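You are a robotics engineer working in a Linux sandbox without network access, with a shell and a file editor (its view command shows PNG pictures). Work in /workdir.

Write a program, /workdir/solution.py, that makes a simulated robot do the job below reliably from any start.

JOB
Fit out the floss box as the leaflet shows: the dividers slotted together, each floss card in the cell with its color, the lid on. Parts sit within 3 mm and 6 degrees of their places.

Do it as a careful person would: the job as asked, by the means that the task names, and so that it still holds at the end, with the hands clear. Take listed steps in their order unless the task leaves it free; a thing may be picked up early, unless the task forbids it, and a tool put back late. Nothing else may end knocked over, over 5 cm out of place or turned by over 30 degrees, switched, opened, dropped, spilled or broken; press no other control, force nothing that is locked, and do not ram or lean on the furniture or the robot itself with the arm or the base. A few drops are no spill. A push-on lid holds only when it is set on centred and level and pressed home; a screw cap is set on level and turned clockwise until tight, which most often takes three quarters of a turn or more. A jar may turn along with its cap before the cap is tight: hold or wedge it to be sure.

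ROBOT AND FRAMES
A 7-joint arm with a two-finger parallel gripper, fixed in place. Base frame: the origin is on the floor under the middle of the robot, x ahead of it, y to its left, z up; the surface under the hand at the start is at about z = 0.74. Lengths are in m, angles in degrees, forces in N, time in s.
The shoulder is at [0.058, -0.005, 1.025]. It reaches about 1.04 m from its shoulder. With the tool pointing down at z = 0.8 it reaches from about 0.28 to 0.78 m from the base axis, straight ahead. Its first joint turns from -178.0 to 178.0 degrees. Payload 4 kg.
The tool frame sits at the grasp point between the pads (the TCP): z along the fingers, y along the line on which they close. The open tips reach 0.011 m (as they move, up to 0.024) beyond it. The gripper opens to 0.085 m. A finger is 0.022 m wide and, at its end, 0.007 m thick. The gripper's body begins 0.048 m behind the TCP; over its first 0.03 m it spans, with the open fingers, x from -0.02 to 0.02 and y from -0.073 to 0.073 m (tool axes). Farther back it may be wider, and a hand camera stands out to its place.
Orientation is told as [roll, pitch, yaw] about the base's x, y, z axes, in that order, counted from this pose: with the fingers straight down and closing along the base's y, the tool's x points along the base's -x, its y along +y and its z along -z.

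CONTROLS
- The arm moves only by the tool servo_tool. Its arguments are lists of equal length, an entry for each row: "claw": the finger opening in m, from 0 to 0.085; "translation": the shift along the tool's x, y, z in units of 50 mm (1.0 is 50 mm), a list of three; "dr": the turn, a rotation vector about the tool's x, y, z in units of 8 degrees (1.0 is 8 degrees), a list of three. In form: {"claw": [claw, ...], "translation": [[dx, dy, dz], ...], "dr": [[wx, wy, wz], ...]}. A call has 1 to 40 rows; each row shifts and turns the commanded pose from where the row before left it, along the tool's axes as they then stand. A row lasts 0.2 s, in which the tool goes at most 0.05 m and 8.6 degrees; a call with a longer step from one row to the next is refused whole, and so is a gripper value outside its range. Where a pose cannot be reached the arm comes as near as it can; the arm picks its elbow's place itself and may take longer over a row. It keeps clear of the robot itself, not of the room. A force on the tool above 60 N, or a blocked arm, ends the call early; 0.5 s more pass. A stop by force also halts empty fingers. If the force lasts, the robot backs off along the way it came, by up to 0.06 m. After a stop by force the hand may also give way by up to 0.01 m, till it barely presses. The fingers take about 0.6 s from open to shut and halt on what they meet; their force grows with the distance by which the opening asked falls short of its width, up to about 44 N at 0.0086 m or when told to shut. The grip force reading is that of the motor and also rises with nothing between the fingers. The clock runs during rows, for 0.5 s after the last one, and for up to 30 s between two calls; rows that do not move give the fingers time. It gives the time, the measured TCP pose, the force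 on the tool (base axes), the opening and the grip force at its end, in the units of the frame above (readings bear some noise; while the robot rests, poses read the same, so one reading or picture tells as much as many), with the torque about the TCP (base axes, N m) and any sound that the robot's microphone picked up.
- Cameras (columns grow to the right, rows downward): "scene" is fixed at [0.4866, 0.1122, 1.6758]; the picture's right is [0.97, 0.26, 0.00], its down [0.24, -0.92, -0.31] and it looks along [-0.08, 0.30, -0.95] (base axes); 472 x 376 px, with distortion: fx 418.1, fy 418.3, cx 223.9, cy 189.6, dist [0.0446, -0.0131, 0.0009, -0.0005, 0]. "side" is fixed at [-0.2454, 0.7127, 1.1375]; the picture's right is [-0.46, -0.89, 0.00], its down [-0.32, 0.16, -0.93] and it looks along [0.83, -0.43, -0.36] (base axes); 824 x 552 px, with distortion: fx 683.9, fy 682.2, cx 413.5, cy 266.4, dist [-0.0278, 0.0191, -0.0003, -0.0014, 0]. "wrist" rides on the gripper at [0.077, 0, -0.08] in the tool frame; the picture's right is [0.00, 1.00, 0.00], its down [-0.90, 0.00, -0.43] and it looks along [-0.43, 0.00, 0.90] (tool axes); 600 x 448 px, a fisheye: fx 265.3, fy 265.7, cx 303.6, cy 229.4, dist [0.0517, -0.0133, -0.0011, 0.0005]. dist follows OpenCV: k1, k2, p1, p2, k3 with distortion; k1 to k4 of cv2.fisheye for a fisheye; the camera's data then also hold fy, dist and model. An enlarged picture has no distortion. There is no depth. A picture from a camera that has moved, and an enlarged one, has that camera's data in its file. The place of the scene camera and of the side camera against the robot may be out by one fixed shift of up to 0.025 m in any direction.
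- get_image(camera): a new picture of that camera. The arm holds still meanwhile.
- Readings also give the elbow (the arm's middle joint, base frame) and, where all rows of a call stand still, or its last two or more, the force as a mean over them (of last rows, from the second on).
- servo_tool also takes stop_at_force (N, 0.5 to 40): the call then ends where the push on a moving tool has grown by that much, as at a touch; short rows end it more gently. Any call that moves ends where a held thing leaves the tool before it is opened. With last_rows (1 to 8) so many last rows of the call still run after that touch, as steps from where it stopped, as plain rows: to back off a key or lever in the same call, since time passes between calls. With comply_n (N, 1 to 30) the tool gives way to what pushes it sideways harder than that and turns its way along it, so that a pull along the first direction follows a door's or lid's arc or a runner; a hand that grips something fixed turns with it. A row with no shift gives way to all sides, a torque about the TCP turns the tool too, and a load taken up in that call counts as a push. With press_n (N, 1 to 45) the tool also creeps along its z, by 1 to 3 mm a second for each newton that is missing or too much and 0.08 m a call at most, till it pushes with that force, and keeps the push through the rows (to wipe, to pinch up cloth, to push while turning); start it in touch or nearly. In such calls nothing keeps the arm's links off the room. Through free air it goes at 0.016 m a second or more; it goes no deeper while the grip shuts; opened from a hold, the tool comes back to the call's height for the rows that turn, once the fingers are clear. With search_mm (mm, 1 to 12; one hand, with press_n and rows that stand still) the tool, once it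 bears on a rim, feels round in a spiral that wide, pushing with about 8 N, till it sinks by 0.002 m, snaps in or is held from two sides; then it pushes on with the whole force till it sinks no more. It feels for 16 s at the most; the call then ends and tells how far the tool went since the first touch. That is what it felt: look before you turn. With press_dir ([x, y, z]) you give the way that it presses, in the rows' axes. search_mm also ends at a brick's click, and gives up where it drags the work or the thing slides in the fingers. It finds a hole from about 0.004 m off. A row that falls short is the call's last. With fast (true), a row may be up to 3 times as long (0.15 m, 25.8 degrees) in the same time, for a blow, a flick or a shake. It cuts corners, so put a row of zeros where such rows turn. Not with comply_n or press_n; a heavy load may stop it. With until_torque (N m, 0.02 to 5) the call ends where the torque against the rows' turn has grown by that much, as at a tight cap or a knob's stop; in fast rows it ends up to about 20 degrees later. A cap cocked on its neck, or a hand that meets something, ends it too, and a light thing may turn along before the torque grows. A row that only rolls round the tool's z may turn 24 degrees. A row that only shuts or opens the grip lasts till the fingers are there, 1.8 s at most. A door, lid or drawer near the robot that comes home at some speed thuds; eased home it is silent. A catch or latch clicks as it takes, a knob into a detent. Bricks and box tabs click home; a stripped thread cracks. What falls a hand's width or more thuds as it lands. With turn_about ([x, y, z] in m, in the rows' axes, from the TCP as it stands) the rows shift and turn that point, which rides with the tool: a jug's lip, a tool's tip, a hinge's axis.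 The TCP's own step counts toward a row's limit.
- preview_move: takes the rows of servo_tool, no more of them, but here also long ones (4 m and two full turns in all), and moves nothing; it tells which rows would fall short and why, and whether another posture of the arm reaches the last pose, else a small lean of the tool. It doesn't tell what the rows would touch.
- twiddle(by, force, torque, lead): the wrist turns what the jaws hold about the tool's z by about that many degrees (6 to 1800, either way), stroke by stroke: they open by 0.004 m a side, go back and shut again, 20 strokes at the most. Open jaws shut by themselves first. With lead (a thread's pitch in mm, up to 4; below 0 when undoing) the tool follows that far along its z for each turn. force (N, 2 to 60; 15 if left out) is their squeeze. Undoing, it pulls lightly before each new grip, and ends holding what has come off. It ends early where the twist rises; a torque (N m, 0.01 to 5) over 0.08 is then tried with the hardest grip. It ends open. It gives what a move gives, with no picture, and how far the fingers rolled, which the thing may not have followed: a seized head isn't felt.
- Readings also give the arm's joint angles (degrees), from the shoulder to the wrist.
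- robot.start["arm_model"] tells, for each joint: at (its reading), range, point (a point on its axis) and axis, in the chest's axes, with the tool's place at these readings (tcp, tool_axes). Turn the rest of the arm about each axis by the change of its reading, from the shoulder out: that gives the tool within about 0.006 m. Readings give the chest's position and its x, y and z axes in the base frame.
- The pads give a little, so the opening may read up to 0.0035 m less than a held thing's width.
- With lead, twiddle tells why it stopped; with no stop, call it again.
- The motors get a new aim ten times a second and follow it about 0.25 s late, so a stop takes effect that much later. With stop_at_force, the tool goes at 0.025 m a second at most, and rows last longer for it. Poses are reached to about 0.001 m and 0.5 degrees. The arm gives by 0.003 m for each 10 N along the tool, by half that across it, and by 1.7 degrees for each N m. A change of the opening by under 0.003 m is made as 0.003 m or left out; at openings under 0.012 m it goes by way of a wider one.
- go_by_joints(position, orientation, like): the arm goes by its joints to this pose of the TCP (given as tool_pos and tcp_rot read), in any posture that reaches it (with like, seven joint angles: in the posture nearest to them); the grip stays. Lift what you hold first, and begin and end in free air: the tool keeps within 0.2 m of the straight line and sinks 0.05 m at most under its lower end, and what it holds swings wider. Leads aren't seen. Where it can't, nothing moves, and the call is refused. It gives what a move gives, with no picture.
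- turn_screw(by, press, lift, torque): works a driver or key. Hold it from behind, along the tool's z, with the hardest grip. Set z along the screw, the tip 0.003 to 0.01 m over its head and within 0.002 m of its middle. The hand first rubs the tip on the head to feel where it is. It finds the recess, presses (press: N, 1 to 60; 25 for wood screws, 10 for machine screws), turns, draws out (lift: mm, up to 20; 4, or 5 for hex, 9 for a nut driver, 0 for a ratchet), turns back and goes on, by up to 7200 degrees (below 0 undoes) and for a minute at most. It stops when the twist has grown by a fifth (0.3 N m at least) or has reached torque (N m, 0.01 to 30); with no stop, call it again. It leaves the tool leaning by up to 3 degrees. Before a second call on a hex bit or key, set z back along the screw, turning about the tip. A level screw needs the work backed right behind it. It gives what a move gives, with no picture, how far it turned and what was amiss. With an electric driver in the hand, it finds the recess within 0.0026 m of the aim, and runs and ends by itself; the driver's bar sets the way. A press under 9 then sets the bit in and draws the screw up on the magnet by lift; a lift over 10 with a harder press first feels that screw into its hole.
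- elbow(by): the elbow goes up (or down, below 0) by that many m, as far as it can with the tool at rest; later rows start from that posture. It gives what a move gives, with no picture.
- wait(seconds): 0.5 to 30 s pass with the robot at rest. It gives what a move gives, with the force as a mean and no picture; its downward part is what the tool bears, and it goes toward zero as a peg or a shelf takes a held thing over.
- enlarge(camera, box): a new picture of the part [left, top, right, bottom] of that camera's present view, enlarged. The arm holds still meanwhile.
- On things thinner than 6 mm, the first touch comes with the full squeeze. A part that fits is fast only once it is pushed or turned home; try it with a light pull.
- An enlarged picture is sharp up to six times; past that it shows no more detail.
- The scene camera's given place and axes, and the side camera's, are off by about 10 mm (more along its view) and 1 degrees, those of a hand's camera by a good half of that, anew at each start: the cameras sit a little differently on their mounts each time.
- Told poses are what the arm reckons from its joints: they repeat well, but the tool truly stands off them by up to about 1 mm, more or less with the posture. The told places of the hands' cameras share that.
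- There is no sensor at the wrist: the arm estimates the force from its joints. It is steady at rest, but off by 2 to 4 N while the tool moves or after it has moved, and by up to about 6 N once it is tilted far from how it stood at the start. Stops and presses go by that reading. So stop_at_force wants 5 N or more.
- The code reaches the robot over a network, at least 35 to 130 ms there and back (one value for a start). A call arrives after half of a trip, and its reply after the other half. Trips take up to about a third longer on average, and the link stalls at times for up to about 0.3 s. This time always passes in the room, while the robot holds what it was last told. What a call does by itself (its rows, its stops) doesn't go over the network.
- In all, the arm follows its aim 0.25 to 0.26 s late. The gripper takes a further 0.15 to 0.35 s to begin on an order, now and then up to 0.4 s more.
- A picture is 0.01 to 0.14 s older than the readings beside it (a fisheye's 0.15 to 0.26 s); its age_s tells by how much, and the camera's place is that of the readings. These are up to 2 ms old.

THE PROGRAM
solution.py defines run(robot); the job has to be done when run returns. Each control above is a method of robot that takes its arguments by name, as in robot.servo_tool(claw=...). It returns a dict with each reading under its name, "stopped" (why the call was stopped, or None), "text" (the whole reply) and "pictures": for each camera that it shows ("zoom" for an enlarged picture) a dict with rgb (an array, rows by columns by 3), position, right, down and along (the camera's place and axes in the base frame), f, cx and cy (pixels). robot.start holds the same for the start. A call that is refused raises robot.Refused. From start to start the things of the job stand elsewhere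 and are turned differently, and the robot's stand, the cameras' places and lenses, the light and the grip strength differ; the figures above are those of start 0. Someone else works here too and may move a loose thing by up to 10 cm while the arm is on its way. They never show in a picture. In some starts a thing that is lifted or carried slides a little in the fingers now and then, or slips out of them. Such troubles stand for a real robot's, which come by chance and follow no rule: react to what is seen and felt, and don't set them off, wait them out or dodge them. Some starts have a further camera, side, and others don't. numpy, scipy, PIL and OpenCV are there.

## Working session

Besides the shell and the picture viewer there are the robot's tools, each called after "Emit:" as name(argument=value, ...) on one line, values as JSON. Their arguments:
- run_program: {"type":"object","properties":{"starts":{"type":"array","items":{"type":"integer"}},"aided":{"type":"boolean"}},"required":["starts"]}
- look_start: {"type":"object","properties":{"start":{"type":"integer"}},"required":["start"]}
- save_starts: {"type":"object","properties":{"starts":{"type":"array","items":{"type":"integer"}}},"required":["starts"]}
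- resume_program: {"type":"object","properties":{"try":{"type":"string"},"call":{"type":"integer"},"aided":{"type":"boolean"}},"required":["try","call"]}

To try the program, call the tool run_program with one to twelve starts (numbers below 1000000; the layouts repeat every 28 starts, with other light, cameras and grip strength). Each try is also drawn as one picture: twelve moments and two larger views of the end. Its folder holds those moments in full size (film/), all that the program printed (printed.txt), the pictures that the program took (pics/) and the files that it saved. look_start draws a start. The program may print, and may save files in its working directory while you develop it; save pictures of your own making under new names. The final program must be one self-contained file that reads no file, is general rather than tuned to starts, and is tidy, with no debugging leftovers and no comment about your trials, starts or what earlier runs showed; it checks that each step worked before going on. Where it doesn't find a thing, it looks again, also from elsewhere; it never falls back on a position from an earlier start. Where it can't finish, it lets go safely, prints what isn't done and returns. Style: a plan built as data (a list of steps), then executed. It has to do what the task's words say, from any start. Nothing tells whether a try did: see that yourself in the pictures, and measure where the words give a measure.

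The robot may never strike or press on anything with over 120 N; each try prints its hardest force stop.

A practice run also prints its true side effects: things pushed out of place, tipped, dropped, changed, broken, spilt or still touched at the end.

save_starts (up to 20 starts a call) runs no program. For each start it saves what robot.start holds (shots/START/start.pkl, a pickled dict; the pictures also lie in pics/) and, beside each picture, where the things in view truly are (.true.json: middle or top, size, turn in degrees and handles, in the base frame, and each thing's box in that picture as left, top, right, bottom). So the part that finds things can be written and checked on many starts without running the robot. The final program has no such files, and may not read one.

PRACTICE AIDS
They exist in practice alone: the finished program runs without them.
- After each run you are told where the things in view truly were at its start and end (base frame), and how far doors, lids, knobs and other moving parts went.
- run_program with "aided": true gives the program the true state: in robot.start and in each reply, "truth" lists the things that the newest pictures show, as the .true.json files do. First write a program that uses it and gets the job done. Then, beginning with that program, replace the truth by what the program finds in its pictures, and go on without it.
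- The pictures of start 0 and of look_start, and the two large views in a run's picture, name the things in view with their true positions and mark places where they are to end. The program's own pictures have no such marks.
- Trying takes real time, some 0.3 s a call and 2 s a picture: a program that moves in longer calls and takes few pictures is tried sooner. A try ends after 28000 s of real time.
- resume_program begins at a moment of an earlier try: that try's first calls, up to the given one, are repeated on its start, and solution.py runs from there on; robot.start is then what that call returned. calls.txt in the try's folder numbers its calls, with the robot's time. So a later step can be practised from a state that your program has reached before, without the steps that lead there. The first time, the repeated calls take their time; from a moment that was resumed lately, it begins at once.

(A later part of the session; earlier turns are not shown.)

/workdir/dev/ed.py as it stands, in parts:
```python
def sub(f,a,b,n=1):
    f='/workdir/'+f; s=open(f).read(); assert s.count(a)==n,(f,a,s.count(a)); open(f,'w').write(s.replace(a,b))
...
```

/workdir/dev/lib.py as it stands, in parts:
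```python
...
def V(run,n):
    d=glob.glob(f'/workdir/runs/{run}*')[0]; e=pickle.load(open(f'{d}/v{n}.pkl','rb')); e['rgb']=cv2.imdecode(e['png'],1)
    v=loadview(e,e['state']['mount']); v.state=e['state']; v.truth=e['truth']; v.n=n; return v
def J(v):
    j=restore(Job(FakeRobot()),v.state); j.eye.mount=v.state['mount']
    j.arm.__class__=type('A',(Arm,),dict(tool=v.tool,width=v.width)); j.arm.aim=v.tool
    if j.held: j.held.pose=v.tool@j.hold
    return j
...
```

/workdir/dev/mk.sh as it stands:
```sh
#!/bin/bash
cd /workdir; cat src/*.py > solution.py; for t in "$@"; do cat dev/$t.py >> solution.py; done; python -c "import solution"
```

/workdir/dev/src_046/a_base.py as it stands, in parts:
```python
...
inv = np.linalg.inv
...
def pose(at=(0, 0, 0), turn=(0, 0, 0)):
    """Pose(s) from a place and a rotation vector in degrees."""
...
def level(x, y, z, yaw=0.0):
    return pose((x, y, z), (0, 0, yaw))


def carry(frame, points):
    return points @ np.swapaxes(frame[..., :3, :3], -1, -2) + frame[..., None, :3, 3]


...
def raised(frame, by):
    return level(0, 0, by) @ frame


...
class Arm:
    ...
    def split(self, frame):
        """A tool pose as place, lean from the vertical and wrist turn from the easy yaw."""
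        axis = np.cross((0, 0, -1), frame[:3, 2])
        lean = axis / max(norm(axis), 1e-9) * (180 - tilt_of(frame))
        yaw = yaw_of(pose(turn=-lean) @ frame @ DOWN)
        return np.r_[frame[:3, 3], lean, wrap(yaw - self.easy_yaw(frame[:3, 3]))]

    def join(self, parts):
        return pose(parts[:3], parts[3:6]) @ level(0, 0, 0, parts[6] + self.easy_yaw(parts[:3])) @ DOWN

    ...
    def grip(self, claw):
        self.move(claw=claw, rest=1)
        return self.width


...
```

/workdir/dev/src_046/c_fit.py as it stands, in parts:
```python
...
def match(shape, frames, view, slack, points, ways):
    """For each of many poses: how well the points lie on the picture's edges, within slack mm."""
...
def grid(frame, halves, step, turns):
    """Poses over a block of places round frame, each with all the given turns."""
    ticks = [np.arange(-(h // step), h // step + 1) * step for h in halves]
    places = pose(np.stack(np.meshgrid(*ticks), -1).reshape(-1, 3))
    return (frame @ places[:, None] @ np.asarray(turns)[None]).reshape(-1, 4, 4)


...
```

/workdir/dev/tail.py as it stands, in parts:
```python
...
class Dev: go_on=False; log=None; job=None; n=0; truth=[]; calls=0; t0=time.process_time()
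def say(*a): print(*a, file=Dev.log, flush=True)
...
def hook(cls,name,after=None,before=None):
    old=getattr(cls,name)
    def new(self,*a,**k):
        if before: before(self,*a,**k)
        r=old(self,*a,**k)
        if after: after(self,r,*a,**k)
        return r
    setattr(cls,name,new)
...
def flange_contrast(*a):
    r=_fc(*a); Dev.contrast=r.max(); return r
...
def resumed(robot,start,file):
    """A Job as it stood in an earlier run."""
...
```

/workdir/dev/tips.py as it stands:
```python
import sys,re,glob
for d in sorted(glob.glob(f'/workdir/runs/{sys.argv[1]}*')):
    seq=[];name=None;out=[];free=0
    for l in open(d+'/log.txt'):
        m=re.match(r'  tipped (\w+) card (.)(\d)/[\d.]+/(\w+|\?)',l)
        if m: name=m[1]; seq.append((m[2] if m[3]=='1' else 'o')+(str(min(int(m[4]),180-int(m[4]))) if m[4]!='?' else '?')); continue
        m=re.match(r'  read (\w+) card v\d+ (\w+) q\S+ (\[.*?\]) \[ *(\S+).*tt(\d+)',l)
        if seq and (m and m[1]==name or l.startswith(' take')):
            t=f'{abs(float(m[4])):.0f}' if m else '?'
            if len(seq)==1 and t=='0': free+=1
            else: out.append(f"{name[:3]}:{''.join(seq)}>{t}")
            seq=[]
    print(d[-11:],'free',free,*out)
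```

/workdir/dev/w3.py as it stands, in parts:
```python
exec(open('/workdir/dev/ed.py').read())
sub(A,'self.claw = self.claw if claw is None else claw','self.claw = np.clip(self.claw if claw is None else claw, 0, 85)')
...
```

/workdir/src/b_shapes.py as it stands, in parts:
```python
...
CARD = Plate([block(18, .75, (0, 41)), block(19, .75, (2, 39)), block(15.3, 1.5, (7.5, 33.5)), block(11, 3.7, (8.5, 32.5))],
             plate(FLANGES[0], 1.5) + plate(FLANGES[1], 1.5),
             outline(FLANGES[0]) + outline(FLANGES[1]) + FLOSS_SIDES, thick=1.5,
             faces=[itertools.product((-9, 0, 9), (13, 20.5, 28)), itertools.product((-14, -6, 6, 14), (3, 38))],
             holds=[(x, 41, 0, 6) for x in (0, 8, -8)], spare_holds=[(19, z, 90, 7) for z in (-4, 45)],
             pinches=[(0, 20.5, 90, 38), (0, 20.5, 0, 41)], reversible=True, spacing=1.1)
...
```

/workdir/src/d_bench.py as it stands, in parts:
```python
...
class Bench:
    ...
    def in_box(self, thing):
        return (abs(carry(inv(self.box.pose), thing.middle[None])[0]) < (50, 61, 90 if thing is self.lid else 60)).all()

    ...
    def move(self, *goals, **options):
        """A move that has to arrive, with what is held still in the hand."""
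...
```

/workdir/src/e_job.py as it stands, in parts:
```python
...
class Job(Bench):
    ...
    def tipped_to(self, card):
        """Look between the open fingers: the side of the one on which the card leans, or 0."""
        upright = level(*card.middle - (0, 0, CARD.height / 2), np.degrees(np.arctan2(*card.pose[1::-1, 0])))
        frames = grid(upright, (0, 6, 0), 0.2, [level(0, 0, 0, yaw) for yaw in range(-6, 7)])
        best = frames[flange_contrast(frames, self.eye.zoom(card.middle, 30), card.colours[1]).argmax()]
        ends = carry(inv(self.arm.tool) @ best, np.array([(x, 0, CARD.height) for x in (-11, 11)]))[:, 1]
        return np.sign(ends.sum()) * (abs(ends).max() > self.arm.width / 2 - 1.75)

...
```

```bash
cd /workdir; cat > dev/tp.py <<'EOF'
exec(open('/workdir/dev/lib.py').read())
import re
out=[]
for d in sorted(glob.glob('/workdir/runs/052*')):
    run=d.split('/')[-1]; n=0
    for l in open(d+'/log.txt'):
        m=re.match(r'  tipped (\w+) card (.)(\d)/([\d.]+)/(\w+|\?) w(\S+) v(\d+)',l)
        if not m: continue
        n+=1
        if n>70: break
        v=V(run,int(m[7])); j=J(v); card=[p for p in j.parts if p.name==m[1]+' card'][0]
        if not j.in_box(card): continue
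        upright = level(*card.middle - (0, 0, CARD.height / 2), np.degrees(np.arctan2(*card.pose[1::-1, 0])))
        frames = grid(upright, (0, 6, 0), 0.2, [level(0, 0, 0, yaw) for yaw in range(-6, 7)])
        sc=flange_contrast(frames, v, card.colours[1]); best=frames[sc.argmax()]
        ends = carry(inv(v.tool) @ best, np.array([(x, 0, CARD.height) for x in (-11, 11)]))[:, 1]
        t=min(int(m[5]),180-int(m[5])) if m[5]!='?' else -1
        out.append((run[-2:],int(m[7]),m[1],t,ends.mean(),ends[1]-ends[0],sc.max(),v.width,int(m[3])))
pickle.dump(out,open('/workdir/dev/tp.pkl','wb'))
for r in sorted({o[0] for o in out}):
    o=[x for x in out if x[0]==r]
    for nm,f in (('up',lambda x:x[3] in(0,1)),('lean+',lambda x:x[3]>1 and x[4]>0),('lean-',lambda x:x[3]>1 and x[4]<0),('blue',lambda x:x[3]<0)):
        a=[x for x in o if f(x)]
        if a: print(r,nm,len(a),' '.join(f'{x[4]:.1f}'+('' if abs(x[5])<.5 else f'({x[5]:.1f})') for x in a[:22]))
EOF
python dev/tp.py
```

```text
11 up 9 0.1 0.5 0.2 0.0 0.3 -0.1 -0.0 0.0 0.7
11 lean+ 5 3.1 3.1 3.0 3.1 3.0
11 lean- 4 -2.9 -3.0 -3.1 -3.0
11 blue 1 0.3
19 up 10 0.8 0.7 0.6 0.4 0.5 -2.7 -1.5 0.6 0.5 1.1
19 lean+ 17 3.5 3.7 3.4 3.4 3.5 3.3 3.3 3.3 3.3 0.3 3.1 2.9 3.3 3.2 3.3 3.7 3.5
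19 lean- 6 -2.3 -2.2 -2.3 -0.2 -2.8(0.8) -2.5
19 blue 16 3.8 -2.4 3.7 -2.5 3.7 2.1 3.4 3.4 3.5 3.4 -2.3 3.1 3.0 3.6 3.2 -2.3
23 up 9 0.2(-0.7) 0.2 0.7 0.7 0.4 0.4 -0.6 0.5 0.3
23 lean+ 20 3.7 3.8 3.4 3.3 3.4 3.3 3.5 3.3 3.3 3.4 3.5 3.3 3.5 3.3 3.3 3.3 3.5 3.2 3.4 3.4
23 lean- 24 -2.5 -2.5 -2.5 -2.6 -2.4 -2.6 -2.6 -2.4 -2.6 -2.5 -2.5 -2.7 -2.5 -2.5 -2.5 -2.4 -2.5 -2.5 -2.6 -2.7 -2.7 -2.5
23 blue 1 0.4
24 up 9 0.7 0.0 0.5 -0.1 0.5 0.9 -0.4 0.9 0.7
24 lean+ 8 3.3 3.4 3.3 3.3 3.4 3.3 3.2 3.3
24 lean- 9 -2.5 -2.6 -2.7 -2.7 -2.7 -2.6 -2.6 -2.7 -2.6
24 blue 1 -0.0
26 up 13 -0.2 -0.0 0.1 0.1 0.0 -0.2 0.1 0.1 -0.1 0.9 -0.2 1.1 0.1
26 lean+ 19 1.1 1.2 2.9 2.7 2.8 2.8 2.8 2.8 2.8 2.8 2.8 2.8 2.7 2.7 2.7 2.5 2.7 2.7 2.7
26 lean- 14 -3.2 -3.2 -1.6 -3.1 -3.2 -2.6 -2.6 -3.0 -3.1 -3.0 -3.1 -3.1 -3.0 -3.0
27 up 9 0.2 0.5 0.7 0.3 0.2 0.3 -0.0 0.4 0.3
27 lean+ 5 3.3 3.1 3.2 3.2 3.2
27 lean- 6 -2.9 -2.8 -2.8 -2.8 -2.9 -3.0
27 blue 1 -0.1
```

```bash
cd /workdir; ls -t dev/*.py | head -30 | tr '\n' ' '; echo; grep -l "claw=\|grip(" dev/x*.py | tr '\n' ' '; echo; for f in $(ls -t dev/x*.py | head -4); do echo "## $f"; cat $f | cut -c1-170 | head -40; done
```

```text
dev/tp.py dev/tail.py dev/w9.py dev/w8.py dev/tips.py dev/w7.py dev/x9.py dev/x8.py dev/w3.py dev/w6.py dev/w5.py dev/w4.py dev/w2.py dev/w1.py dev/u9.py dev/drop.py dev/u8.py dev/u7.py dev/u6.py dev/u5.py dev/x7.py dev/x6.py dev/u4.py dev/u3.py dev/u2.py dev/u1.py dev/x5.py dev/t16.py dev/x4.py dev/x3.py 
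dev/x2.py dev/x4.py dev/x5.py dev/x8.py dev/x9.py 
## dev/x9.py
def run(robot):
    j=resumed(robot,19,'047_start19/v22.pkl'); a=j.arm
    st=pickle.load(open('/workdir/runs/047_start19/v21.pkl','rb'))['state']
    c=j.parts[st['held']]; j.held=c; j.hold=st['hold']; a.claw=0
    j.hold=st['hold']@pose(COMB.middle+(.1,.2,-.4),(.1,-.3,0))@pose(-COMB.middle)
    def tt():
        return [(t['centre'],t['tilt']) for t in Dev.truth if t['name'] in('comb strip','floss box') and norm(np.multiply(t['centre'],1000)-c.middle)<(12 if t['name']=='c
    try:
        for k,off in enumerate([(0,0),(1,0),(-1,0),(0,1),(2,0),(-2,0),(0,-1),(1.5,1),(-1.5,-1),(3,0),(-3,0),(0,1.6),(0,-1.6)]):
            seat=j.bring(c,lambda:0) if k else j.handy(COMB,j.box.pose@c.seat,j.hold,0)
            b=j.box.pose; j.ease_in(seat@level(*off,0)); stop=a.reading['stopped']; j.check_hold()
            j.check_box(j.eye.zoom(j.box.middle,85)); say('res',off,stop and stop[:20],a.reading['wrist_force'],'box moved',(inv(seat)@j.box.pose@inv(b)@seat)[:2,3],tt())
    except Exception: say(traceback.format_exc())
## dev/x8.py
def run(robot):
    j=resumed(robot,16,'045_start16/s88.pkl'); a=j.arm; out=[]; tips=[]
    hook(Job,'tipped_to',lambda j,r,c:tips.append(Dev.tip))
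    try:
        c=[p for p in j.parts if p.name=='teal card'][0]; c.pose=j.box.pose@c.seat
        def tt():
            t=min((x for x in Dev.truth if x['name']=='floss card'),key=lambda x:norm(np.multiply(x['centre'],1000)-c.middle))
            return t['tilt'],carry(inv(j.box.pose@c.seat),np.multiply([t['centre']],1000))[0][1]
        S=min((j.box.pose@c.seat@t for t in CARD.twins[:2]),key=lambda S:a.twist(S@DOWN))
        at=lambda depth:S@pose((0,0,41-depth+24))@DOWN
        for k in range(30):
            grip=3.6 if k%3==2 else 6
            a.move(at(grip),step=5,claw=18,rest=1); a.grip(0)
            a.move(at(-1),step=4,rest=0); a.move(at(2.8),step=1,stop_at_force=7,rest=1); d=(at(0)-a.tool)[2,3]
            if a.width<.7: continue
            j.held=c; tips.clear(); j.let_stand(S); a.move(rest=1)
            t4=tt(); say('res',f'd{d:.1f}',*tips,f'> {t4[0]} {t4[1]:+.1f}{"!"*(t4[0]>2)}')
    except Exception: say(traceback.format_exc())
## dev/x7.py
def run(robot):
    j=resumed(robot,0,'024_start0/s290.pkl')
    for p in j.parts: p.colours=[(200,200,200),(200,200,200)]
    try:
        j.put_lid_on()
    except Exception: say(traceback.format_exc())
    j.stand_clear()
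## dev/x6.py
def run(robot):
    Dev.log=open('log.txt','w'); Dev.n=0; Dev.calls=0
    j=Job(Spy(robot)); j.persist(j.measure_box,4)
    print(j.box.pose[:3,3])
```

```bash
cd /workdir; for d in $(grep -l "^res" runs/*/log.txt); do echo "## $d $(grep -c '^res' $d)"; grep "^res" $d | cut -c1-120 | sed -n '1p;8p;15p'; done | head -70; cat dev/x5.py | cut -c1-200; ls runs | tail -22 | tr '\n' ' '
```

```text
## runs/029_start0/log.txt 8
res (-0.8, 5.5) -0.1(-0.1,-1.1)0/0 +0.1(-0.1,-0.5)1/5 +0.1(+0.0,-1.7)0/0 -0.2(-0.2,-0.6)0/0 -0.1(-0.1,-0.6)0/0 +0.1(-0.0
res (2.0, 9.5) +2.1(+0.0,+0.1)0/0 +1.8(+0.0,+0.1)6/7 +1.4(+0.5,+0.4)3/3 +2.3(+0.0,+0.0)0/0 +1.5(-0.1,+0.1)6/7 +1.7(+0.0,
## runs/030_start0/log.txt 21
res 1.0 |  tilt 8/7 | [2.6 6.3] z+0.3 F3.2 want -4.5 got -4.6 tilt 0/0 [1.1 0.8]
res 1.5 | - | [10.   4.7] z-1.8 F3.7 want +0.3 got +0.0 tilt 18/18 [10.1  4.4]
res 2.5 | - | [9.3 4.6] z-2.5 F0.2 want +0.7 got +0.9 tilt 18/18 [9.7 4.5]
## runs/031_start0/log.txt 4
res (2.5, 2.6) w1.5:0/0/0 w1.5:2/0/0 w2.4:4/0/0 w2.0:0/0/0 w1.5:1/0/0 w1.5:4/0/0 w2.0:0/0/0
## runs/039_start0/log.txt 8
res static 0 3.5 w0.0 dist 6.7 dz -0.1 thick 6.0 1
res opening 8 5 w8.0 dist 16.5 dz -0.5 thick 11.8 6
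## runs/040_start0/log.txt 17
res tray [298.2 571.5 749.8] y135.0 t0.0 [134. 147.   0.] [('[627.7 242.  749.8] y135.0 t0.0', array([132., 147.,   0.])
res rim 15 -9.4
res drag 2.5 (-20, 0) [-1.0, -2.0, 8.7] ([0.216, 0.525, 0.754], -77.0, 90)
## runs/041_start0/log.txt 9
res laid ([0.209, 0.517, 0.754], -81.0, 90) [198.3 519.4 776.7] y-106.6 t130.0
res press 38 826.2 [-8.4, -7.9, 36.9] time: 430.4 tool_pos: [0.5352, 0.4488, 0.8262] tcp_rot: [0.5, 0.6, -74.5] wrist_fo
## runs/042_start0/log.txt 3
res (3.3, '7') d3.1 h59 w6.8,3.6 R0 o1/0 |
## runs/043_start0/log.txt 8
res floss 90 0.9 dz 0.1 2.9 w0.0 0.0 [0.0, -2.4, 1.8] [0.272, 0.454, 0.754] 90
res (1.5, '7') d1.4 h62 w6.8,3.2 R0 o3/5 | d2.0 h62 w7.7,3.2 R1 o0/5 | d1.5 h62 w8.0,2.4 R1 o0/10 | d1.7 h62 w7.7,3.6 R4
## runs/045_start16/log.txt 4
res A 5 16 d2.9 o3 n1 w2.4 c0+0.1 >0| d2.7 o5 n0 w2.4 c1-0.6 >8!| d2.9 o0 n0 w3.6 c0-0.6 >0| d2.8 o0 n0 w2.8 c0-0.4 >6!|
## runs/046_start16/log.txt 30
res d2.9 -0/0.43/0 > 0 -0.0
res d3.1 -0/0.39/0 > 0 -1.3
res d2.6 +0/0.33/4 > 4 +0.5!
## runs/049_start19/log.txt 19
res (0, 0) 0 was 1  pitch +0.0 d[-0.2  0.1  0.1] true 1 q0.79
res (0, 0.8) 0.8 was 1  pitch +0.2 d[-0.1 -0.1 -0.1] true 1 q0.91
res (0, 1.4) 0 was 0 STOP pitch -0.4 d[ 0.2 -0.  -0.3] true 1 q0.90
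## runs/050_start19/log.txt 5
res 20 None [418.2 402.3 811.3] [-1.2, -1.8, 2.7] [([0.425, 0.409, 0.758], 0), ([0.418, 0.402, 0.782], 3)]
## runs/051_start19/log.txt 13
res (0, 0) None [0.1, -0.6, 0.4] box moved [ 0.3 -0.1] [([0.425, 0.408, 0.758], 0), ([0.418, 0.402, 0.78], 1)]
res (1.5, 1) None [-1.3, -0.4, 1.6] box moved [-0.  -0.2] [([0.422, 0.408, 0.758], 0), ([0.417, 0.4, 0.782], 4)]
def run(robot):
    j=resumed(robot,0,'032_start0/v38.pkl'); a=j.arm; part=j.parts[3]
    part.pose=pickle.load(open('/workdir/runs/032_start0/v38.pkl','rb'))['state']['parts'][3][1]
    def tr():
        t=min((x for x in Dev.truth if x['name']=='tab divider'),key=lambda x:norm(np.multiply(x['centre'],1000)-part.middle)); return t['centre'],t['tilt']
    g=j.choose(part,top_grasps(DIVIDER,part.pose))
    # hand frame at the edge
    edge=carry(part.pose,np.array([[0,0,38.]]))[0]; out=part.pose[:3,2].copy(); out[2]=0; out/=norm(out); up=np.array([0,0,1.])
    axis=np.cross(up,out)
    def hand(roll,at,depth,off):
        z=-(np.cos(np.radians(roll))*up+np.sin(np.radians(roll))*out); x=axis*np.sign(axis@g.tool[:3,0]); y=np.cross(z,x); T=np.eye(4); T[:3,:3]=np.c_[x,y,z]
        T[:3,3]=at+(depth-24)*z+off*y*np.sign(y[2]); return T
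    roll,depth,mode=CONF
    T=hand(roll,edge,depth,3); j.travel(T@pose((0,0,-22)),gap=5,claw=18); j.touch(T); say('entered',tr())
    if mode=='arc':
        ang=np.radians(90-roll); way=[hand(roll,edge+38*((np.cos(t)-1)*out+np.sin(t)*up),depth,3+3*t/ang) for t in np.linspace(0,ang,5)[1:]]
        j.move(*way,step=3,rest=1); say('lifted',tr())
    say('width',a.grip(0),a.reading['wrist_force'],tr()); a.move(raised(a.aim,25),step=5); say('width',a.width,tr())
    if a.width<1: return
    j.held,j.hold=part,g.hold; j.check_hold(); j.measure_hold(); say('hold',(inv(g.hold)@j.hold)[:3,3],turn_of(inv(g.hold)@j.hold))
CONF=(50,9,'direct')
043_start0 044_start11 044_start12 044_start16 044_start21 045_start11 045_start16 046_start16 047_start11 047_start14 047_start19 047_start20 048_start19 049_start19 050_start19 051_start19 052_start11 052_start19 052_start23 052_start24 052_start26 052_start27 
```

```bash
cd /workdir; for d in runs/045_start16 runs/043_start0 runs/031_start0 runs/042_start0; do echo "## $d"; grep "^res" $d/log.txt | cut -c1-420; done; cat runs/046_start16/printed.txt | head -3; head -c 600 runs/046_start16/calls.txt; grep -c . runs/046_start16/calls.txt; ls runs/046_start16 | head -20 | tr '\n' ' '
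```

```text
## runs/045_start16
res A 5 16 d2.9 o3 n1 w2.4 c0+0.1 >0| d2.7 o5 n0 w2.4 c1-0.6 >8!| d2.9 o0 n0 w3.6 c0-0.6 >0| d2.8 o0 n0 w2.8 c0-0.4 >6!| d2.6 o0 n2 w2.8 c0-0.4 >0| d3.1 o3 n2 w3.2 c0-0.6 >0| d3.2 o3 n1 w4.0 c0+0.2 >0| d2.7 o0 n0 w3.6 c0-0.4 >0| d3.5 o4 n1 w2.8 c0-0.6 >0| d3.0 o0 n1 w2.4 c0+0.7 >0| d3.1 o3 n2 w2.8 c0-0.6 >0| d3.6 o0 n0 w3.2 c0-1.3 >4!| d2.9 o4 n1 w2.8 c0-0.6 >6!| d3.2 o0 n2 w2.8 c0-0.6 >0| d2.5 o4 n1 w3.2 c2-0.6 >2| 
res B 3 16 d2.9 o0 n1 w2.4 c0-1.3 w6.8 0 >0| d2.5 o0 n0 w3.6 c0-0.6 w7.6 0 >0| d3.0 o0 n0 w3.6 c0-0.6 w7.2 0 >0| d3.2 o0 n0 w3.2 c0-1.2 w8.0 0 >0| d3.0 o4 n0 w3.2 c1-0.4 w6.4 3 >8!| d2.8 o0 n1 w2.4 c0-0.4 w6.8 0 >0| d2.7 o3 n1 w2.4 c0+0.2 w7.2 0 >0| d2.8 o0 n0 w3.6 c0-1.2 w7.6 0 >0| d2.4 o4 n1 w4.0 c0-0.6 w6.4 0 >0| d2.4 o3 n2 w3.2 c2-0.1 w6.4 4 >8!| d2.7 o0 n0 w3.6 c0-0.6 w7.2 0 >0| d3.0 o5 n0 w3.6 c0-1.3 w7.2 0 >0|
res C 3 16 d3.1 o2 n0 w3.2 c0-0.6 >6!| d2.7 o0 n2 w3.2 c0+0.2 >0| d3.0 o0 n0 w2.4 c0-1.2 >0| d2.7 o0 n2 w3.2 c0-0.4 >0| d2.4 o3 n0 w2.4 c1-0.4 >0| d2.8 o0 n0 w3.2 c0-0.4 >0| d2.9 o4 n1 w3.6 c1-0.4 >8!| d2.7 o2 n1 w4.0 c0-1.2 >0| d3.1 o4 n0 w2.4 c0+0.1 >0| d2.4 o4 n0 w2.4 c1+0.1 >2| d2.8 o0 n0 w2.8 c0-0.6 >0| d2.6 o0 n2 w3.6 c0-0.6 >0| d2.6 o3 n1 w2.8 c1-1.3 >7!| d2.7 o0 n2 w3.2 c0-0.6 >0| d2.6 o0 n0 w3.6 c0-1.2 >0| d
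res D 7 16 d3.0 o4 n0 w3.2 c0+0.1 >7!| d2.3 o0 n0 w2.8 c0-1.2 >0| d2.5 o4 n1 w2.4 c1-0.4 >8!| d2.1 o0 n0 w3.6 c0-0.4 >0| d2.7 o0 n0 w3.6 c0+0.2 >0| d2.9 o3 n1 w3.2 c1-0.4 >0| d2.9 o3 n0 w2.4 c0-0.4 >0| d2.8 o0 n2 w2.8 c0-1.3 >0| d2.9 o1 n0 w2.8 c0-0.7 >6!| d2.3 o4 n1 w2.4 c2-0.6 >0| d2.3 o0 n2 w2.8 c3-0.6 >10!| d2.5 o4 n2 w4.0 c0-0.6 >0| d2.8 o2 n0 w2.8 c0-1.3 >0| d2.3 o2 n0 w2.4 c1-1.2 >9!| d2.7 o0 n2 w2.8 c0-1.2 >5
## runs/043_start0
res floss 90 0.9 dz 0.1 2.9 w0.0 0.0 [0.0, -2.4, 1.8] [0.272, 0.454, 0.754] 90
res floss 0 0.9 dz -0.0 2.8 w0.0 0.0 [-1.6, -1.0, 2.8] [0.272, 0.454, 0.754] 90
res floss 90 -0.3 dz -0.2 3.5 w0.0 0.0 [-1.1, -1.5, 0.8] [0.274, 0.457, 0.754] 90
res floss 0 -0.3 dz -0.0 3.8 w0.0 0.0 [-1.2, 0.0, 2.8] [0.274, 0.458, 0.754] 90
res (3.3, '7') d2.6 h59 w6.0,2.4 R0 o3/0 | d3.6 h62 w7.7,3.6 R0 o0/0 | d3.1 h62 w7.7,2.7 R0 o0/0 | d3.8 h59 w7.7,4.1 R0 o0/0 | d3.7 h59 w6.5,8.8 R7 o0/0 | d2.8 h62 w6.8,4.1 R0 o1/0 |
res (2.7, '7') d2.8 h62 w6.8,3.2 R0 o0/0 | d3.3 h62 w6.8,3.2 R0 o0/0 | d3.0 h62 w7.7,3.6 R6 o5/1 | d2.2 h62 w7.7,3.6 R0 o0/0 | d2.6 h62 w8.0,3.6 R0 o0/0 | d2.9 h62 w7.7,3.6 R6 o7/0 |
res (2.1, '7') d2.3 h62 w7.7,2.7 R1 o0/0 | d1.8 h62 w6.0,4.1 R0 o4/0 | d2.4 h59 w6.5,12.1 R1 o0/0 | d2.3 h62 w6.0,4.1 R0 o4/0 | d2.2 h62 w7.1,2.7 R0 o6/9 | d2.3 h59 w7.7,2.7 R0 o4/0 |
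res (1.5, '7') d1.4 h62 w6.8,3.2 R0 o3/5 | d2.0 h62 w7.7,3.2 R1 o0/5 | d1.5 h62 w8.0,2.4 R1 o0/10 | d1.7 h62 w7.7,3.6 R4 o0/0 | d2.2 h62 w7.7,3.6 R9 o5/7 | d1.2 h62 w8.0,3.6 R0 o4/0 |
## runs/031_start0
res (2.5, 2.6) w1.5:0/0/0 w1.5:2/0/0 w2.4:4/0/0 w2.0:0/0/0 w1.5:1/0/0 w1.5:4/0/0 w2.0:0/0/0
res (2.5, 3.3) w4.1:0/0/0 w3.6:0/0/0 w2.4:0/0/0 w4.1:0/0/0 w2.7:0/0/0 w2.7:4/1/0 w2.7:0/0/0
res (2.5, 4.0) w4.4:0/0/0 w4.4:4/2/1 w4.4:0/0/0 w4.4:6/1/0 w4.1:4/1/0 w3.6:4/0/0 w3.6:0/0/0
res (2.5, 'sweep') w5.6:0/0/0 w6.0:3/3/7 w5.6:0/0/0 w6.0:0/0/0 w5.6:0/0/0 w6.5:0/0/0 w6.0:3/0/0
## runs/042_start0
res (3.3, '7') d3.1 h59 w6.8,3.6 R0 o1/0 |
res (3.3, '3.2') d3.1 h62 w1.5,1.5 R0 o0/0 |
res (3.3, '4.6') d3.1 h59 w1.5,1.5 R6 o1/1 |
1 5.7 s servo_tool
2 5.8 s get_image
3 8.5 s servo_tool
4 8.6 s enlarge
5 12.0 s servo_tool
6 12.1 s enlarge
7 17.6 s servo_tool
8 17.7 s enlarge
9 21.7 s servo_tool
10 21.8 s enlarge
11 25.9 s servo_tool
12 27.9 s servo_tool
13 31.4 s servo_tool
14 32.6 s servo_tool
15 35.3 s servo_tool
16 35.4 s get_image
17 39.0 s servo_tool
18 39.1 s enlarge
19 43.6 s servo_tool
20 43.7 s enlarge
21 50.3 s servo_tool
22 50.4 s enlarge
23 54.5 s servo_tool
24 54.6 s enlarge
25 61.0 s servo_tool
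26 61.1 s enlarge
27 64.0 s servo_tool
28 64.1 s enlarge
29 67.6 s servo_tool
30 67.7 s enlarge
31 69.8 s servo_to425
calls.txt film film.png log.txt pics printed.txt solution.py v1.pkl v10.pkl v11.pkl v12.pkl v13.pkl v14.pkl v15.pkl v16.pkl v17.pkl v18.pkl v19.pkl v2.pkl v20.pkl 
```

```bash
cd /workdir; for p in 047 052_start11 052_start23 052_start24 052_start27; do python dev/tips.py $p | cut -c1-700; done; python dev/tips.py 052_start26 | cut -c1-900; grep "^res" runs/046_start16/log.txt | sed 's/\/0\.[0-9]*//g; s/^res //' | tr '\n' '|'
```

```text
047_start11 free 8 ora:-4+5-4-4+4+4-4+3-4-3>7 ora:+4+4+4+5o5>10 blu:o?>? pin:-3+3-3+3-3o3>12 pur:+4+4+5+2o5>? gre:-5+5o0>0 bla:+3-3-3+3-4+3-4+4o0>0
047_start14 free 9 gre:o3>4 red:-3+3-4+4-4-2o1>0 blu:o?>?
047_start19 free 0
047_start20 free 8 gre:-3o3>8 ora:-3o3>9 yel:-5-5-6-5-5-6-4o0>0 blu:o?>? pin:+4+4-3+5-4+4+4+3o3>2 bla:o3>6 bla:+3-4-4-5o1>0
052_start11 free 6 tea:-4o0>0 blu:o?>? pin:+4o0>0 bla:+4-5+4-5+6-5+4o0>0
052_start23 free 6 tea:-4+5-4+5-5o0>0 red:-0-4-4-4-4-5-4-4-3-5-4-5-4-5>? blu:o?>? pin:-4+5-5+4-4-4-5+4-4+6-4+5-4+4>8 pin:-4+6-4+5-4+5-4+5+5-4+7-3+5-4>6 pin:+5-4o0>0 gre:-4+4-5+4-4+4-4+4-4o0>0
052_start24 free 3 tea:-4+5o0>0 yel:-4o0>0 red:-4+4o0>0 blu:o?>? pur:+5o0>0 pin:-4+5-4o0>0 gre:-4+5-4+5-5-5+4+4o0>0
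052_start27 free 7 yel:+4o0>0 ora:+4-5+4-5+6-5+4-5-3-5o0>0 blu:o?>?
052_start26 free 44 ora:o0>? tea:o0>? red:o0>? red:+5-4+6+6-5+4o2>0 ora:o0>? tea:o0>? red:o0>? ora:o0>? tea:o0>? red:o0>? ora:+5-4+5-3+5-5+6-5+5-4o0>0 ora:o0>? tea:-3-6-5-5-5-6-6-6-6-7-7-6-6-6>? tea:+5-4+5-4+4-5+4-5+5-5+5-5+5+5>2 ora:+4-5+5-4+5-5+5+4-5-4+5-4+5+7>0 tea:-4+4-4+4-5-5-5-6-4-5-5-5-5-5>? tea:o0>? tea:+5-4+5o2>0 tea:+3o0>? tea:o0>? blu:o?>? pur:+4o0>0 gre:+4-5+4-4+4-6-4+7-5o0>0 bla:-7-7-8-6-6-8-7-7-7-8-7-8-7-7>? gre:-0-0-0-0-0-0-4-4-4-4-4-4-4-4>? tea:-4o2>? pin:o0>? pur:+5+0+0+0+0+0+0o0>? tea:+5-5+5-4+4-5+5-6+4-5-5o5>3 tea:+8+7+8o3>0 blu:+?o?>? pur:-7-7o0>0 bla:o3>1 bla:+7+7-3+7-3o2>0 bla:o0>? tea:o0>? pin:o0>? pur:o0>? gre:-5-6-6-5-5-6-6-5-5-6-6-5-5-5>? tea:-3+5-4+5+6-3o0>0 blu:o?>? gre:+5-4+5o0>0 bla:o0>? gre:-0-0-0-0-0-0-3-5-5-5-5-5-5-5>? tea:-3+6-4+5+6-3+6-4+6+6-4+6-4+7>? pin:+4-5o0>? pur:+5+4+4o4>? pur:-4-4+4o0>0 gre:-4+5-5+5-4+5-4+5+5-4+5-4+5-4>4 gre:+8+9-0+9+7+8o0>1 bla:
d2.9 -0/0 > 0 -0.0|d2.5 -1/4 +0/0 > 0 -0.0|d2.4 -1/3 +1/3 -1/2 +1/3 -1/4 +1/4 +0/2 > 2 -1.4|d3.2 +1/3 -1/4 +1/4 -1/3 +1/4 -1/3 +1/4 -0/3 > 6 -2.8!|d2.7 +0/0 > 0 +0.1|d2.7 +1/4 +1/3 -1/3 +1/4 -1/3 -0/0 > 0 -0.7|d3.2 -0/0 > 0 -0.7|d3.1 -0/0 > 0 -1.3|d2.6 -1/0 +1/6 +1/6 -0/3 > 10 +1.7!|d2.8 -0/0 > 0 -1.1|d3.3 -0/0 > 0 -1.1|d2.2 -0/0 > 0 -1.1|d2.4 -1/2 -0/0 > 0 -1.7|d2.8 +1/3 +0/3 > 3 +0.5!|d2.6 +0/4 > 4 +0.5!|d2.8 -0/0 > 0 +0.3|d2.3 -0/0 > 0 -0.3|d2.6 -0/0 > 0 -0.3|d2.4 +0/0 > 0 +0.5|d3.0 +0/0 > 0 -0.3|d2.0 +0/0 > 0 -0.3|d2.6 -0/0 > 0 -0.3|d2.3 +0/0 > 0 -0.3|d3.0 +0/0 > 0 -0.3|d2.7 -1/5 +0/0 > 0 +0.3|d2.3 -0/0 > 0 +0.3|d2.2 +0/0 > 0 +1.1|d2.4 -1/4 -1/4 -1/4 -1/3 -1/4 -1/2 -1/3 -1/3 > 0 +1.1|d2.8 +0/0 > 0 +0.5|d2.5 -1/6 -1/5 +0/2 > 2 +1.1|
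```

```bash
cd /workdir; grep -n -m3 -B9 "tipped teal" runs/052_start23/log.txt | sed 's/ j\[[^]]*\]//' | cut -c1-150 | head -14; grep -m1 -B9 "tipped red" runs/052_start23/log.txt | sed 's/ j\[[^]]*\]//' | cut -c1-150; grep -m1 -A14 "tipped red" runs/052_start23/log.txt | sed 's/ j\[[^]]*\]//' | cut -c1-150 | grep -v view
```

```text
278-  refit box v[57] q0.71 True [525.7 493.6 748.4] y43.9 t0.0 d[-1.   0.3 -0. ][-0.  -0.   0.1] ERR[ 0.7 -0.4 -0.1] ty43.0 tt0
279-  view 58 call 179
280-  refit teal card v[58] q0.63 True [528.7 540.9 793.3] y134.4 t0.2 d[ 0.1  0.3 -0.1][-0.1 -0.2  0.1] ERR[ 0.7 -0.2 -1.2] ty-136.0 tt0
281-    move c180 t300.4 [530.1 538.7 853.4] [  8.7   8.3   0.  -95. ] e[-0.4  0.5 -0. ] w1.6 F[-0.1, 0.1, 1.6]  
282-    move c181 t303.3 [530.7 538.5 812.7] [  8.6   8.4   0.  -94.9] e[0.2 0.3 0.3] w1.6 F[-1.3, -0.4, 1.9]  
283-    move c182 t304.9 [530.8 538.1 809.3] [  8.7   8.3   0.  -94.9] e[ 0.3 -0.1 -0.1] w1.6 F[-0.1, 0.1, 2.7]  
284-  TILT c183 servo_tool tea +2.2/4
285-    move c183 t307.0 [530.8 538.1 809.3] [  8.7   8.3   0.  -95.4] e w8.1 F[0.1, -0.2, 2.4]  
286-  view 59 call 184
287:  tipped teal card -1/0.29/4 w8.1 v59
288-    move c185 t312.1 [531.3 537.5 809.3] [  8.7   8.2   0.  -95.3] e[ 0.6 -0.6 -0. ] w8.1 F[-0.6, 0.5, 2.8]  
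289-  view 60 call 186
290:  tipped teal card +1/0.24/5 w8.1 v60
291-    move c187 t317.1 [530.8 538.1 809.7] [  8.7   8.3   0.  -95.4] e[ 0.1 -0.   0.4] w8.1 F[-0.5, 0.7, 2.4]  
  view 87 call 265
  refit red card v[87] q0.60 False [479.  494.6 796.2] y-46.1 t0.3 d[-0.1  0.2  0.4][-0.1  0.1 -0. ] ERR[ 0.9 -0.5 -1.7] ty44.0 tt0
  refit red card v[87] q0.59 False [478.4 495.2 799.4] y-46.1 t0.6 d[-1.   0.2  3.7][-0.1 -0.2 -0. ] ERR[ 0.9 -0.5 -1.7] ty44.0 tt0
TROUBLE the red card sits askew in the fingers
 put_down red card call 265
    move c266 t458.2 [647.8 367.1 827.7] [ 3.1 -5.   0.   0.2] e[0.7 0.7 0.2] w1.6 F[-1.5, 0.9, 1.7]  
    move c267 t461.4 [648.3 367.6 808.5] [ 3.1 -5.1  0.   0.2] e[1.2 1.2 4. ] w1.6 F[-1.6, 0.5, 6.4] it fell short 
    move c268 t463.9 [648.3 367.6 808.6] [ 3.1 -5.1  0.   0.2] e w8.1 F[-0.1, 1.5, 1.9]  
  view 88 call 269
  tipped red card -1/0.35/0 w8.1 v88
  tipped red card -1/0.35/0 w8.1 v88
    move c270 t469.0 [648.3 367.6 805.5] [ 3.1 -5.1  0.   0.2] e[ 0.  0. -3.] w8.1 F[0.4, 0.5, 1.4] it fell short 
  tipped red card -1/0.36/4 w8.1 v89
    move c272 t475.2 [647.6 367.4 808.6] [ 3.1 -5.1  0.   0.2] e[-0.7 -0.2  0.1] w8.1 F[-0.5, 0.4, 0.5]  
  tipped red card -1/0.38/4 w8.1 v90
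    move c274 t481.5 [647.6 367.5 808.7] [ 3.1 -5.1  0.   0.2] e[-0.7 -0.1  0.2] w8.1 F[-0.5, 1.1, 0.3]  
  tipped red card -1/0.36/4 w8.1 v91
    move c276 t488.2 [647.9 367.4 808. ] [ 3.1 -5.1  0.   0.2] e[-0.4 -0.2 -0.5] w8.1 F[-0.3, 0.9, 0.5]  
  tipped red card -1/0.36/4 w8.1 v92
    move c278 t494.8 [648.1 367.3 808.2] [ 3.1 -5.1  0.   0.2] e[-0.2 -0.3 -0.3] w8.1 F[-0.1, 1.3, 0.3]  
```

```bash
cd /workdir; python - <<'EOF'
exec(open('/workdir/dev/ed.py').read())
sub(E,"self.arm.width / 2 - 1.75","self.arm.width / 2 - 2.25")
EOF
cat dev/ed.py
cat > dev/x10.py <<'EOF'
def run(robot):
    j=resumed(robot,23,'052_start23/v59.pkl'); a=j.arm; tips=[]
    hook(Job,'tipped_to',lambda j,r,c:tips.append(Dev.tip.split('/')[0]+'/'+Dev.tip.split('/')[2]))
    c=[p for p in j.parts if p.name=='teal card'][0]; home=a.aim.copy(); S=c.pose.copy()
    foot=S
    def about(by): return foot@pose(turn=(by,0,0))@inv(foot)@home
    sgn=np.sign(foot[:3,1]@home[:3,1])
    def tip(k):
        a.move(home@pose((0,5*(-1)**k,0)),home,step=4,claw=8,rest=4)
    try:
        for k in range(10):
            for mode in ('R','Rt','Rp','C'):
                tips.clear(); tip(k); side=j.tipped_to(c); bias=0; ws=[]
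                for n in range(6):
                    if not side: break
                    if mode=='C':
                        bias-=0.4*side
                        a.move(home@pose((0,bias,0)),claw=3.2,rest=8); ws.append(round(a.width,1))
                    else:
                        if mode=='Rt' and n: bias+=0.5*side*sgn
                        a.move(about(bias),claw=0,rest=4)
                        if mode=='Rp': a.move(raised(home,-1.5),step=1,rest=2); ws.append(a.reading['wrist_force'][2])
                    a.move(claw=8,rest=8); side=j.tipped_to(c)
                say('res',mode,*tips,ws)
    except Exception: say(traceback.format_exc())
EOF
dev/mk.sh tail x10
```

```text
def sub(f,a,b,n=1):
    f='/workdir/'+f; s=open(f).read(); assert s.count(a)==n,(f,a,s.count(a)); open(f,'w').write(s.replace(a,b))
def between(f,a,b,new):
    f='/workdir/'+f; s=open(f).read(); assert s.count(a)==1,(a,s.count(a)); i=s.index(a); k=s.index(b,i) if b else len(s); open(f,'w').write(s[:i]+new+s[k:])
A,B,C,D,E,F='src/a_base.py src/b_shapes.py src/c_fit.py src/d_bench.py src/e_job.py src/f_plan.py'.split()
```

Emit:
resume_program(try="052_start23", call=182, aided=true)

```text
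start 23: the program ran to its end; ended at 741 s after 315 calls; force stops 0; side effects: none; picture: runs/053_start23/film.png
truly, at the start (base frame, m): floss box middle [0.524, 0.494, 0.758], turned 44.0 degrees; comb strip middle [0.666, 0.184, 0.762], turned 45.0 degrees; comb strip middle [0.696, 0.154, 0.762], turned 45.0 degrees; tab divider middle [0.546, 0.305, 0.769], turned -45.0 degrees; tab divider middle [0.576, 0.275, 0.769], turned -45.0 degrees; tab divider middle [0.605, 0.245, 0.769], turned -45.0 degrees; tab divider middle [0.635, 0.215, 0.769], turned -45.0 degrees; floss card middle [0.372, 0.639, 0.77], turned -45.0 degrees; floss card middle [0.273, 0.604, 0.77], turned -45.0 degrees; floss card middle [0.437, 0.574, 0.77], turned -45.0 degrees; floss card middle [0.307, 0.704, 0.77], turned -45.0 degrees; floss card middle [0.338, 0.539, 0.77], turned -45.0 degrees; floss card middle [0.305, 0.572, 0.77], turned -45.0 degrees; floss card middle [0.405, 0.606, 0.77], turned -45.0 degrees; floss card middle [0.37, 0.507, 0.77], turned -45.0 degrees; floss card middle [0.34, 0.671, 0.77], turned -45.0 degrees
truly, at the end (base frame, m): floss box middle [0.525, 0.494, 0.758], turned 44.0 degrees; comb strip middle [0.518, 0.502, 0.76], turned 44.0 degrees; comb strip middle [0.532, 0.487, 0.76], turned 44.0 degrees; tab divider middle [0.544, 0.512, 0.767], turned 44.0 degrees; tab divider middle [0.531, 0.5, 0.767], turned 44.0 degrees; tab divider middle [0.518, 0.489, 0.767], turned 44.0 degrees; tab divider middle [0.506, 0.477, 0.767], turned 44.0 degrees; floss card middle [0.372, 0.639, 0.77], turned -45.0 degrees; floss card middle [0.273, 0.604, 0.77], turned -45.0 degrees; floss card middle [0.437, 0.574, 0.77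], turned -45.0 degrees; floss card middle [0.307, 0.704, 0.77], turned -45.0 degrees; floss card middle [0.526, 0.543, 0.769], turned -136.0 degrees; floss card middle [0.305, 0.572, 0.77], turned -45.0 degrees; floss card middle [0.405, 0.606, 0.77], turned -45.0 degrees; floss card middle [0.37, 0.507, 0.77], turned -45.0 degrees; floss card middle [0.34, 0.671, 0.77], turned -45.0 degrees
```

```bash
cd /workdir; grep -E "^res|Trace|Error" runs/053_start23/log.txt | sort -s -k2,2 | cut -c1-150
```

```text
res C +1/4 +1/0 -1/7 -1/7 -1/2 -0/2 [4.1, 2.7, 2.7, 2.4, 4.1]
res C -1/5 +1/5 +0/0 [4.1, 2.7]
res C +1/5 -1/5 +0/0 [4.1, 3.2]
res C -0/0 []
res C +1/4 +0/0 [4.1]
res C -1/3 +1/6 -0/2 [4.1, 3.5]
res C +1/7 -0/0 [4.1]
res C -1/0 +1/8 +1/8 +1/7 +0/0 [4.1, 2.4, 3.2, 3.5]
res C +1/6 +0/0 [4.1]
res C +1/5 +0/0 [4.1]
res R +1/0 -1/7 -1/7 +1/0 +1/3 +1/3 +1/3 []
res R -1/5 -1/7 +0/3 []
res R +1/5 +1/5 -0/0 []
res R -1/5 -1/4 +0/0 []
res R +1/6 -0/0 []
res R +0/0 []
res R +1/7 -1/3 -0/0 []
res R -0/0 []
res R +1/7 +1/7 +1/7 +1/8 +1/9 +0/0 []
res R +1/6 -1/3 -1/4 +1/5 -1/4 -1/4 +0/0 []
res Rp +1/0 +0/0 [4.2]
res Rp -1/7 +1/3 +0/0 [1.7, 1.6]
res Rp +1/4 +0/0 [3.5]
res Rp -1/2 -0/0 [5.3]
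res Rp +1/6 +0/0 [1.4]
res Rp -0/0 []
res Rp +1/5 -1/4 -0/0 [3.9, 3.1]
res Rp -0/0 []
res Rp +1/5 -1/4 -0/0 [3.2, 1.3]
res Rp +0/0 []
res Rt +1/3 +0/0 []
res Rt -1/7 -1/7 +1/3 +1/0 -1/8 +1/3 -1/7 []
res Rt +1/6 +1/5 +1/3 +1/3 +0/1 []
res Rt -1/4 +0/0 []
res Rt +1/6 +1/5 -1/2 +1/6 +0/0 []
res Rt -1/4 -1/4 -0/0 []
res Rt +1/5 -0/0 []
res Rt -0/0 []
res Rt +1/5 +0/0 []
res Rt +0/0 []
```

```bash
cd /workdir; cat > dev/x10.py <<'EOF'
def run(robot):
    j=resumed(robot,23,'052_start23/v59.pkl'); a=j.arm; tips={}
    c=[p for p in j.parts if p.name=='teal card'][0]; home=a.aim.copy(); S=c.pose.copy()
    try:
        a.move(claw=8,rest=3)
        for k in range(14):
            for h in (0.8,-1.5,-3):
                a.move(home,step=3,rest=0); a.grip(0)
                a.move(raised(home,2),raised(home,h),step=1.5,rest=1); f=a.reading['wrist_force'][2]; z=(a.tool-home)[2,3]
                a.move(claw=8,rest=6); j.tipped_to(c)
                tips.setdefault(h,[]).append(Dev.tip.split('/')[0]+'/'+Dev.tip.split('/')[2]+f'({f:.0f},{z:.1f},{(a.tool-home)[2,3]:.1f})')
                a.aim=a.tool
    except Exception: say(traceback.format_exc())
    for h in tips: say('res',h,*tips[h])
EOF
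dev/mk.sh tail x10
```

```text
(no output)
```

Emit:
resume_program(try="052_start23", call=182, aided=true)

```text
start 23: the program ran to its end; ended at 538 s after 211 calls; force stops 0; side effects: none; picture: runs/054_start23/film.png
truly, at the start (base frame, m): floss box middle [0.524, 0.494, 0.758], turned 44.0 degrees; comb strip middle [0.666, 0.184, 0.762], turned 45.0 degrees; comb strip middle [0.696, 0.154, 0.762], turned 45.0 degrees; tab divider middle [0.546, 0.305, 0.769], turned -45.0 degrees; tab divider middle [0.576, 0.275, 0.769], turned -45.0 degrees; tab divider middle [0.605, 0.245, 0.769], turned -45.0 degrees; tab divider middle [0.635, 0.215, 0.769], turned -45.0 degrees; floss card middle [0.372, 0.639, 0.77], turned -45.0 degrees; floss card middle [0.273, 0.604, 0.77], turned -45.0 degrees; floss card middle [0.437, 0.574, 0.77], turned -45.0 degrees; floss card middle [0.307, 0.704, 0.77], turned -45.0 degrees; floss card middle [0.338, 0.539, 0.77], turned -45.0 degrees; floss card middle [0.305, 0.572, 0.77], turned -45.0 degrees; floss card middle [0.405, 0.606, 0.77], turned -45.0 degrees; floss card middle [0.37, 0.507, 0.77], turned -45.0 degrees; floss card middle [0.34, 0.671, 0.77], turned -45.0 degrees
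truly, at the end (base frame, m): floss box middle [0.525, 0.494, 0.758], turned 43.0 degrees; comb strip middle [0.519, 0.502, 0.76], turned 43.0 degrees; comb strip middle [0.532, 0.487, 0.76], turned 43.0 degrees; tab divider middle [0.544, 0.512, 0.767], turned 44.0 degrees; tab divider middle [0.532, 0.5, 0.767], turned 43.0 degrees; tab divider middle [0.519, 0.489, 0.767], turned 43.0 degrees; tab divider middle [0.507, 0.477, 0.767], turned 44.0 degrees; floss card middle [0.372, 0.639, 0.77], turned -45.0 degrees; floss card middle [0.273, 0.604, 0.77], turned -45.0 degrees; floss card middle [0.437, 0.574, 0.77], turned -45.0 degrees; floss card middle [0.307, 0.704, 0.77], turned -45.0 degrees; floss card middle [0.529, 0.541, 0.769], turned -136.0 degrees; floss card middle [0.305, 0.572, 0.77], turned -45.0 degrees; floss card middle [0.405, 0.606, 0.77], turned -45.0 degrees; floss card middle [0.37, 0.507, 0.77], turned -45.0 degrees; floss card middle [0.34, 0.671, 0.77], turned -45.0 degrees
```

```bash
cd /workdir; grep -E "^res|Trace|Error" runs/054_start23/log.txt | cut -c1-450; uptime
```

```text
res 0.8 +0/0(2,1.4,1.4) -1/5(1,1.5,1.3) +0/2(2,1.0,0.9) -0/0(1,1.7,0.9) +1/6(0,1.0,0.9) +0/0(1,0.9,1.0) -0/0(2,0.6,1.3) +0/0(0,0.6,0.6) -1/3(0,0.4,0.3) +1/5(0,0.6,0.6) +1/5(0,1.3,1.3) +1/5(0,1.1,1.1) +0/0(1,0.8,0.7) -1/4(1,1.0,0.8)
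res -1.5 -1/5(3,-0.4,-1.2) -1/4(6,0.0,-1.5) -1/4(6,0.0,-1.8) -0/0(2,0.1,-0.7) -0/0(4,0.2,-1.2) +0/0(3,-0.7,-1.2) +1/5(4,-0.3,-1.0) +0/3(4,0.7,-1.3) +0/0(3,0.4,-1.4) +0/0(3,-0.5,-1.6) +1/6(4,0.0,-1.8) +1/5(4,-0.2,-1.3) -1/4(4,-0.3,-1.1) +1/5(3,0.2,-0.4)
res -3 +1/5(6,-0.4,-3.4) -0/0(5,0.1,-2.8) -0/0(6,0.1,-3.2) -0/0(3,-0.7,-3.3) -1/3(5,-0.3,-0.2) -1/5(4,-0.5,-3.6) +1/3(4,-0.5,-3.4) -1/3(5,0.8,-2.1) +0/1(4,0.4,0.5) -0/2(6,-0.2,-3.0) -0/0(5,0.1,-2.8) -1/3(5,-0.6,-2.7) -0/0(6,-0.1,-3.6) -0/0(5,-0.5,-3.5)
 15:30:14 up 14:52,  0 users,  load average: 0.00, 0.01, 0.00
```

```bash
cd /workdir; cat > dev/x10.py <<'EOF'
def run(robot):
    j=resumed(robot,23,'052_start23/v59.pkl'); a=j.arm
    c=[p for p in j.parts if p.name=='teal card'][0]; home=a.aim.copy(); S=c.pose.copy()
    T=lambda:Dev.tip.split('/')[0]+'/'+Dev.tip.split('/')[2]
    at=lambda y:home@pose((0,y,0))
    try:
        for k in range(22):
            cage=(3.2,2.6)[k%2]; out=[]
            if k: a.move(home,claw=0,rest=3); a.move(raised(home,2),home,step=1.5,rest=1)
            a.move(claw=8,rest=5); side=j.tipped_to(c); out.append(T())
            if not side:
                a.move(at(5.5*(-1)**(k//2)),home,step=1.5,rest=3); side=j.tipped_to(c); out.append('F'+T())
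            for n in range(4):
                if not side: break
                a.move(at(2*side),claw=cage,rest=3); w=a.width
                a.move(at(-side*max(0,w-1.5)/2.5),step=0.4,rest=3)
                a.move(claw=8,rest=5); side=j.tipped_to(c); out.append(f'w{w:.1f} '+T())
            say('res',cage,*out)
    except Exception: say(traceback.format_exc())
EOF
dev/mk.sh tail x10
```

```text
(no output)
```

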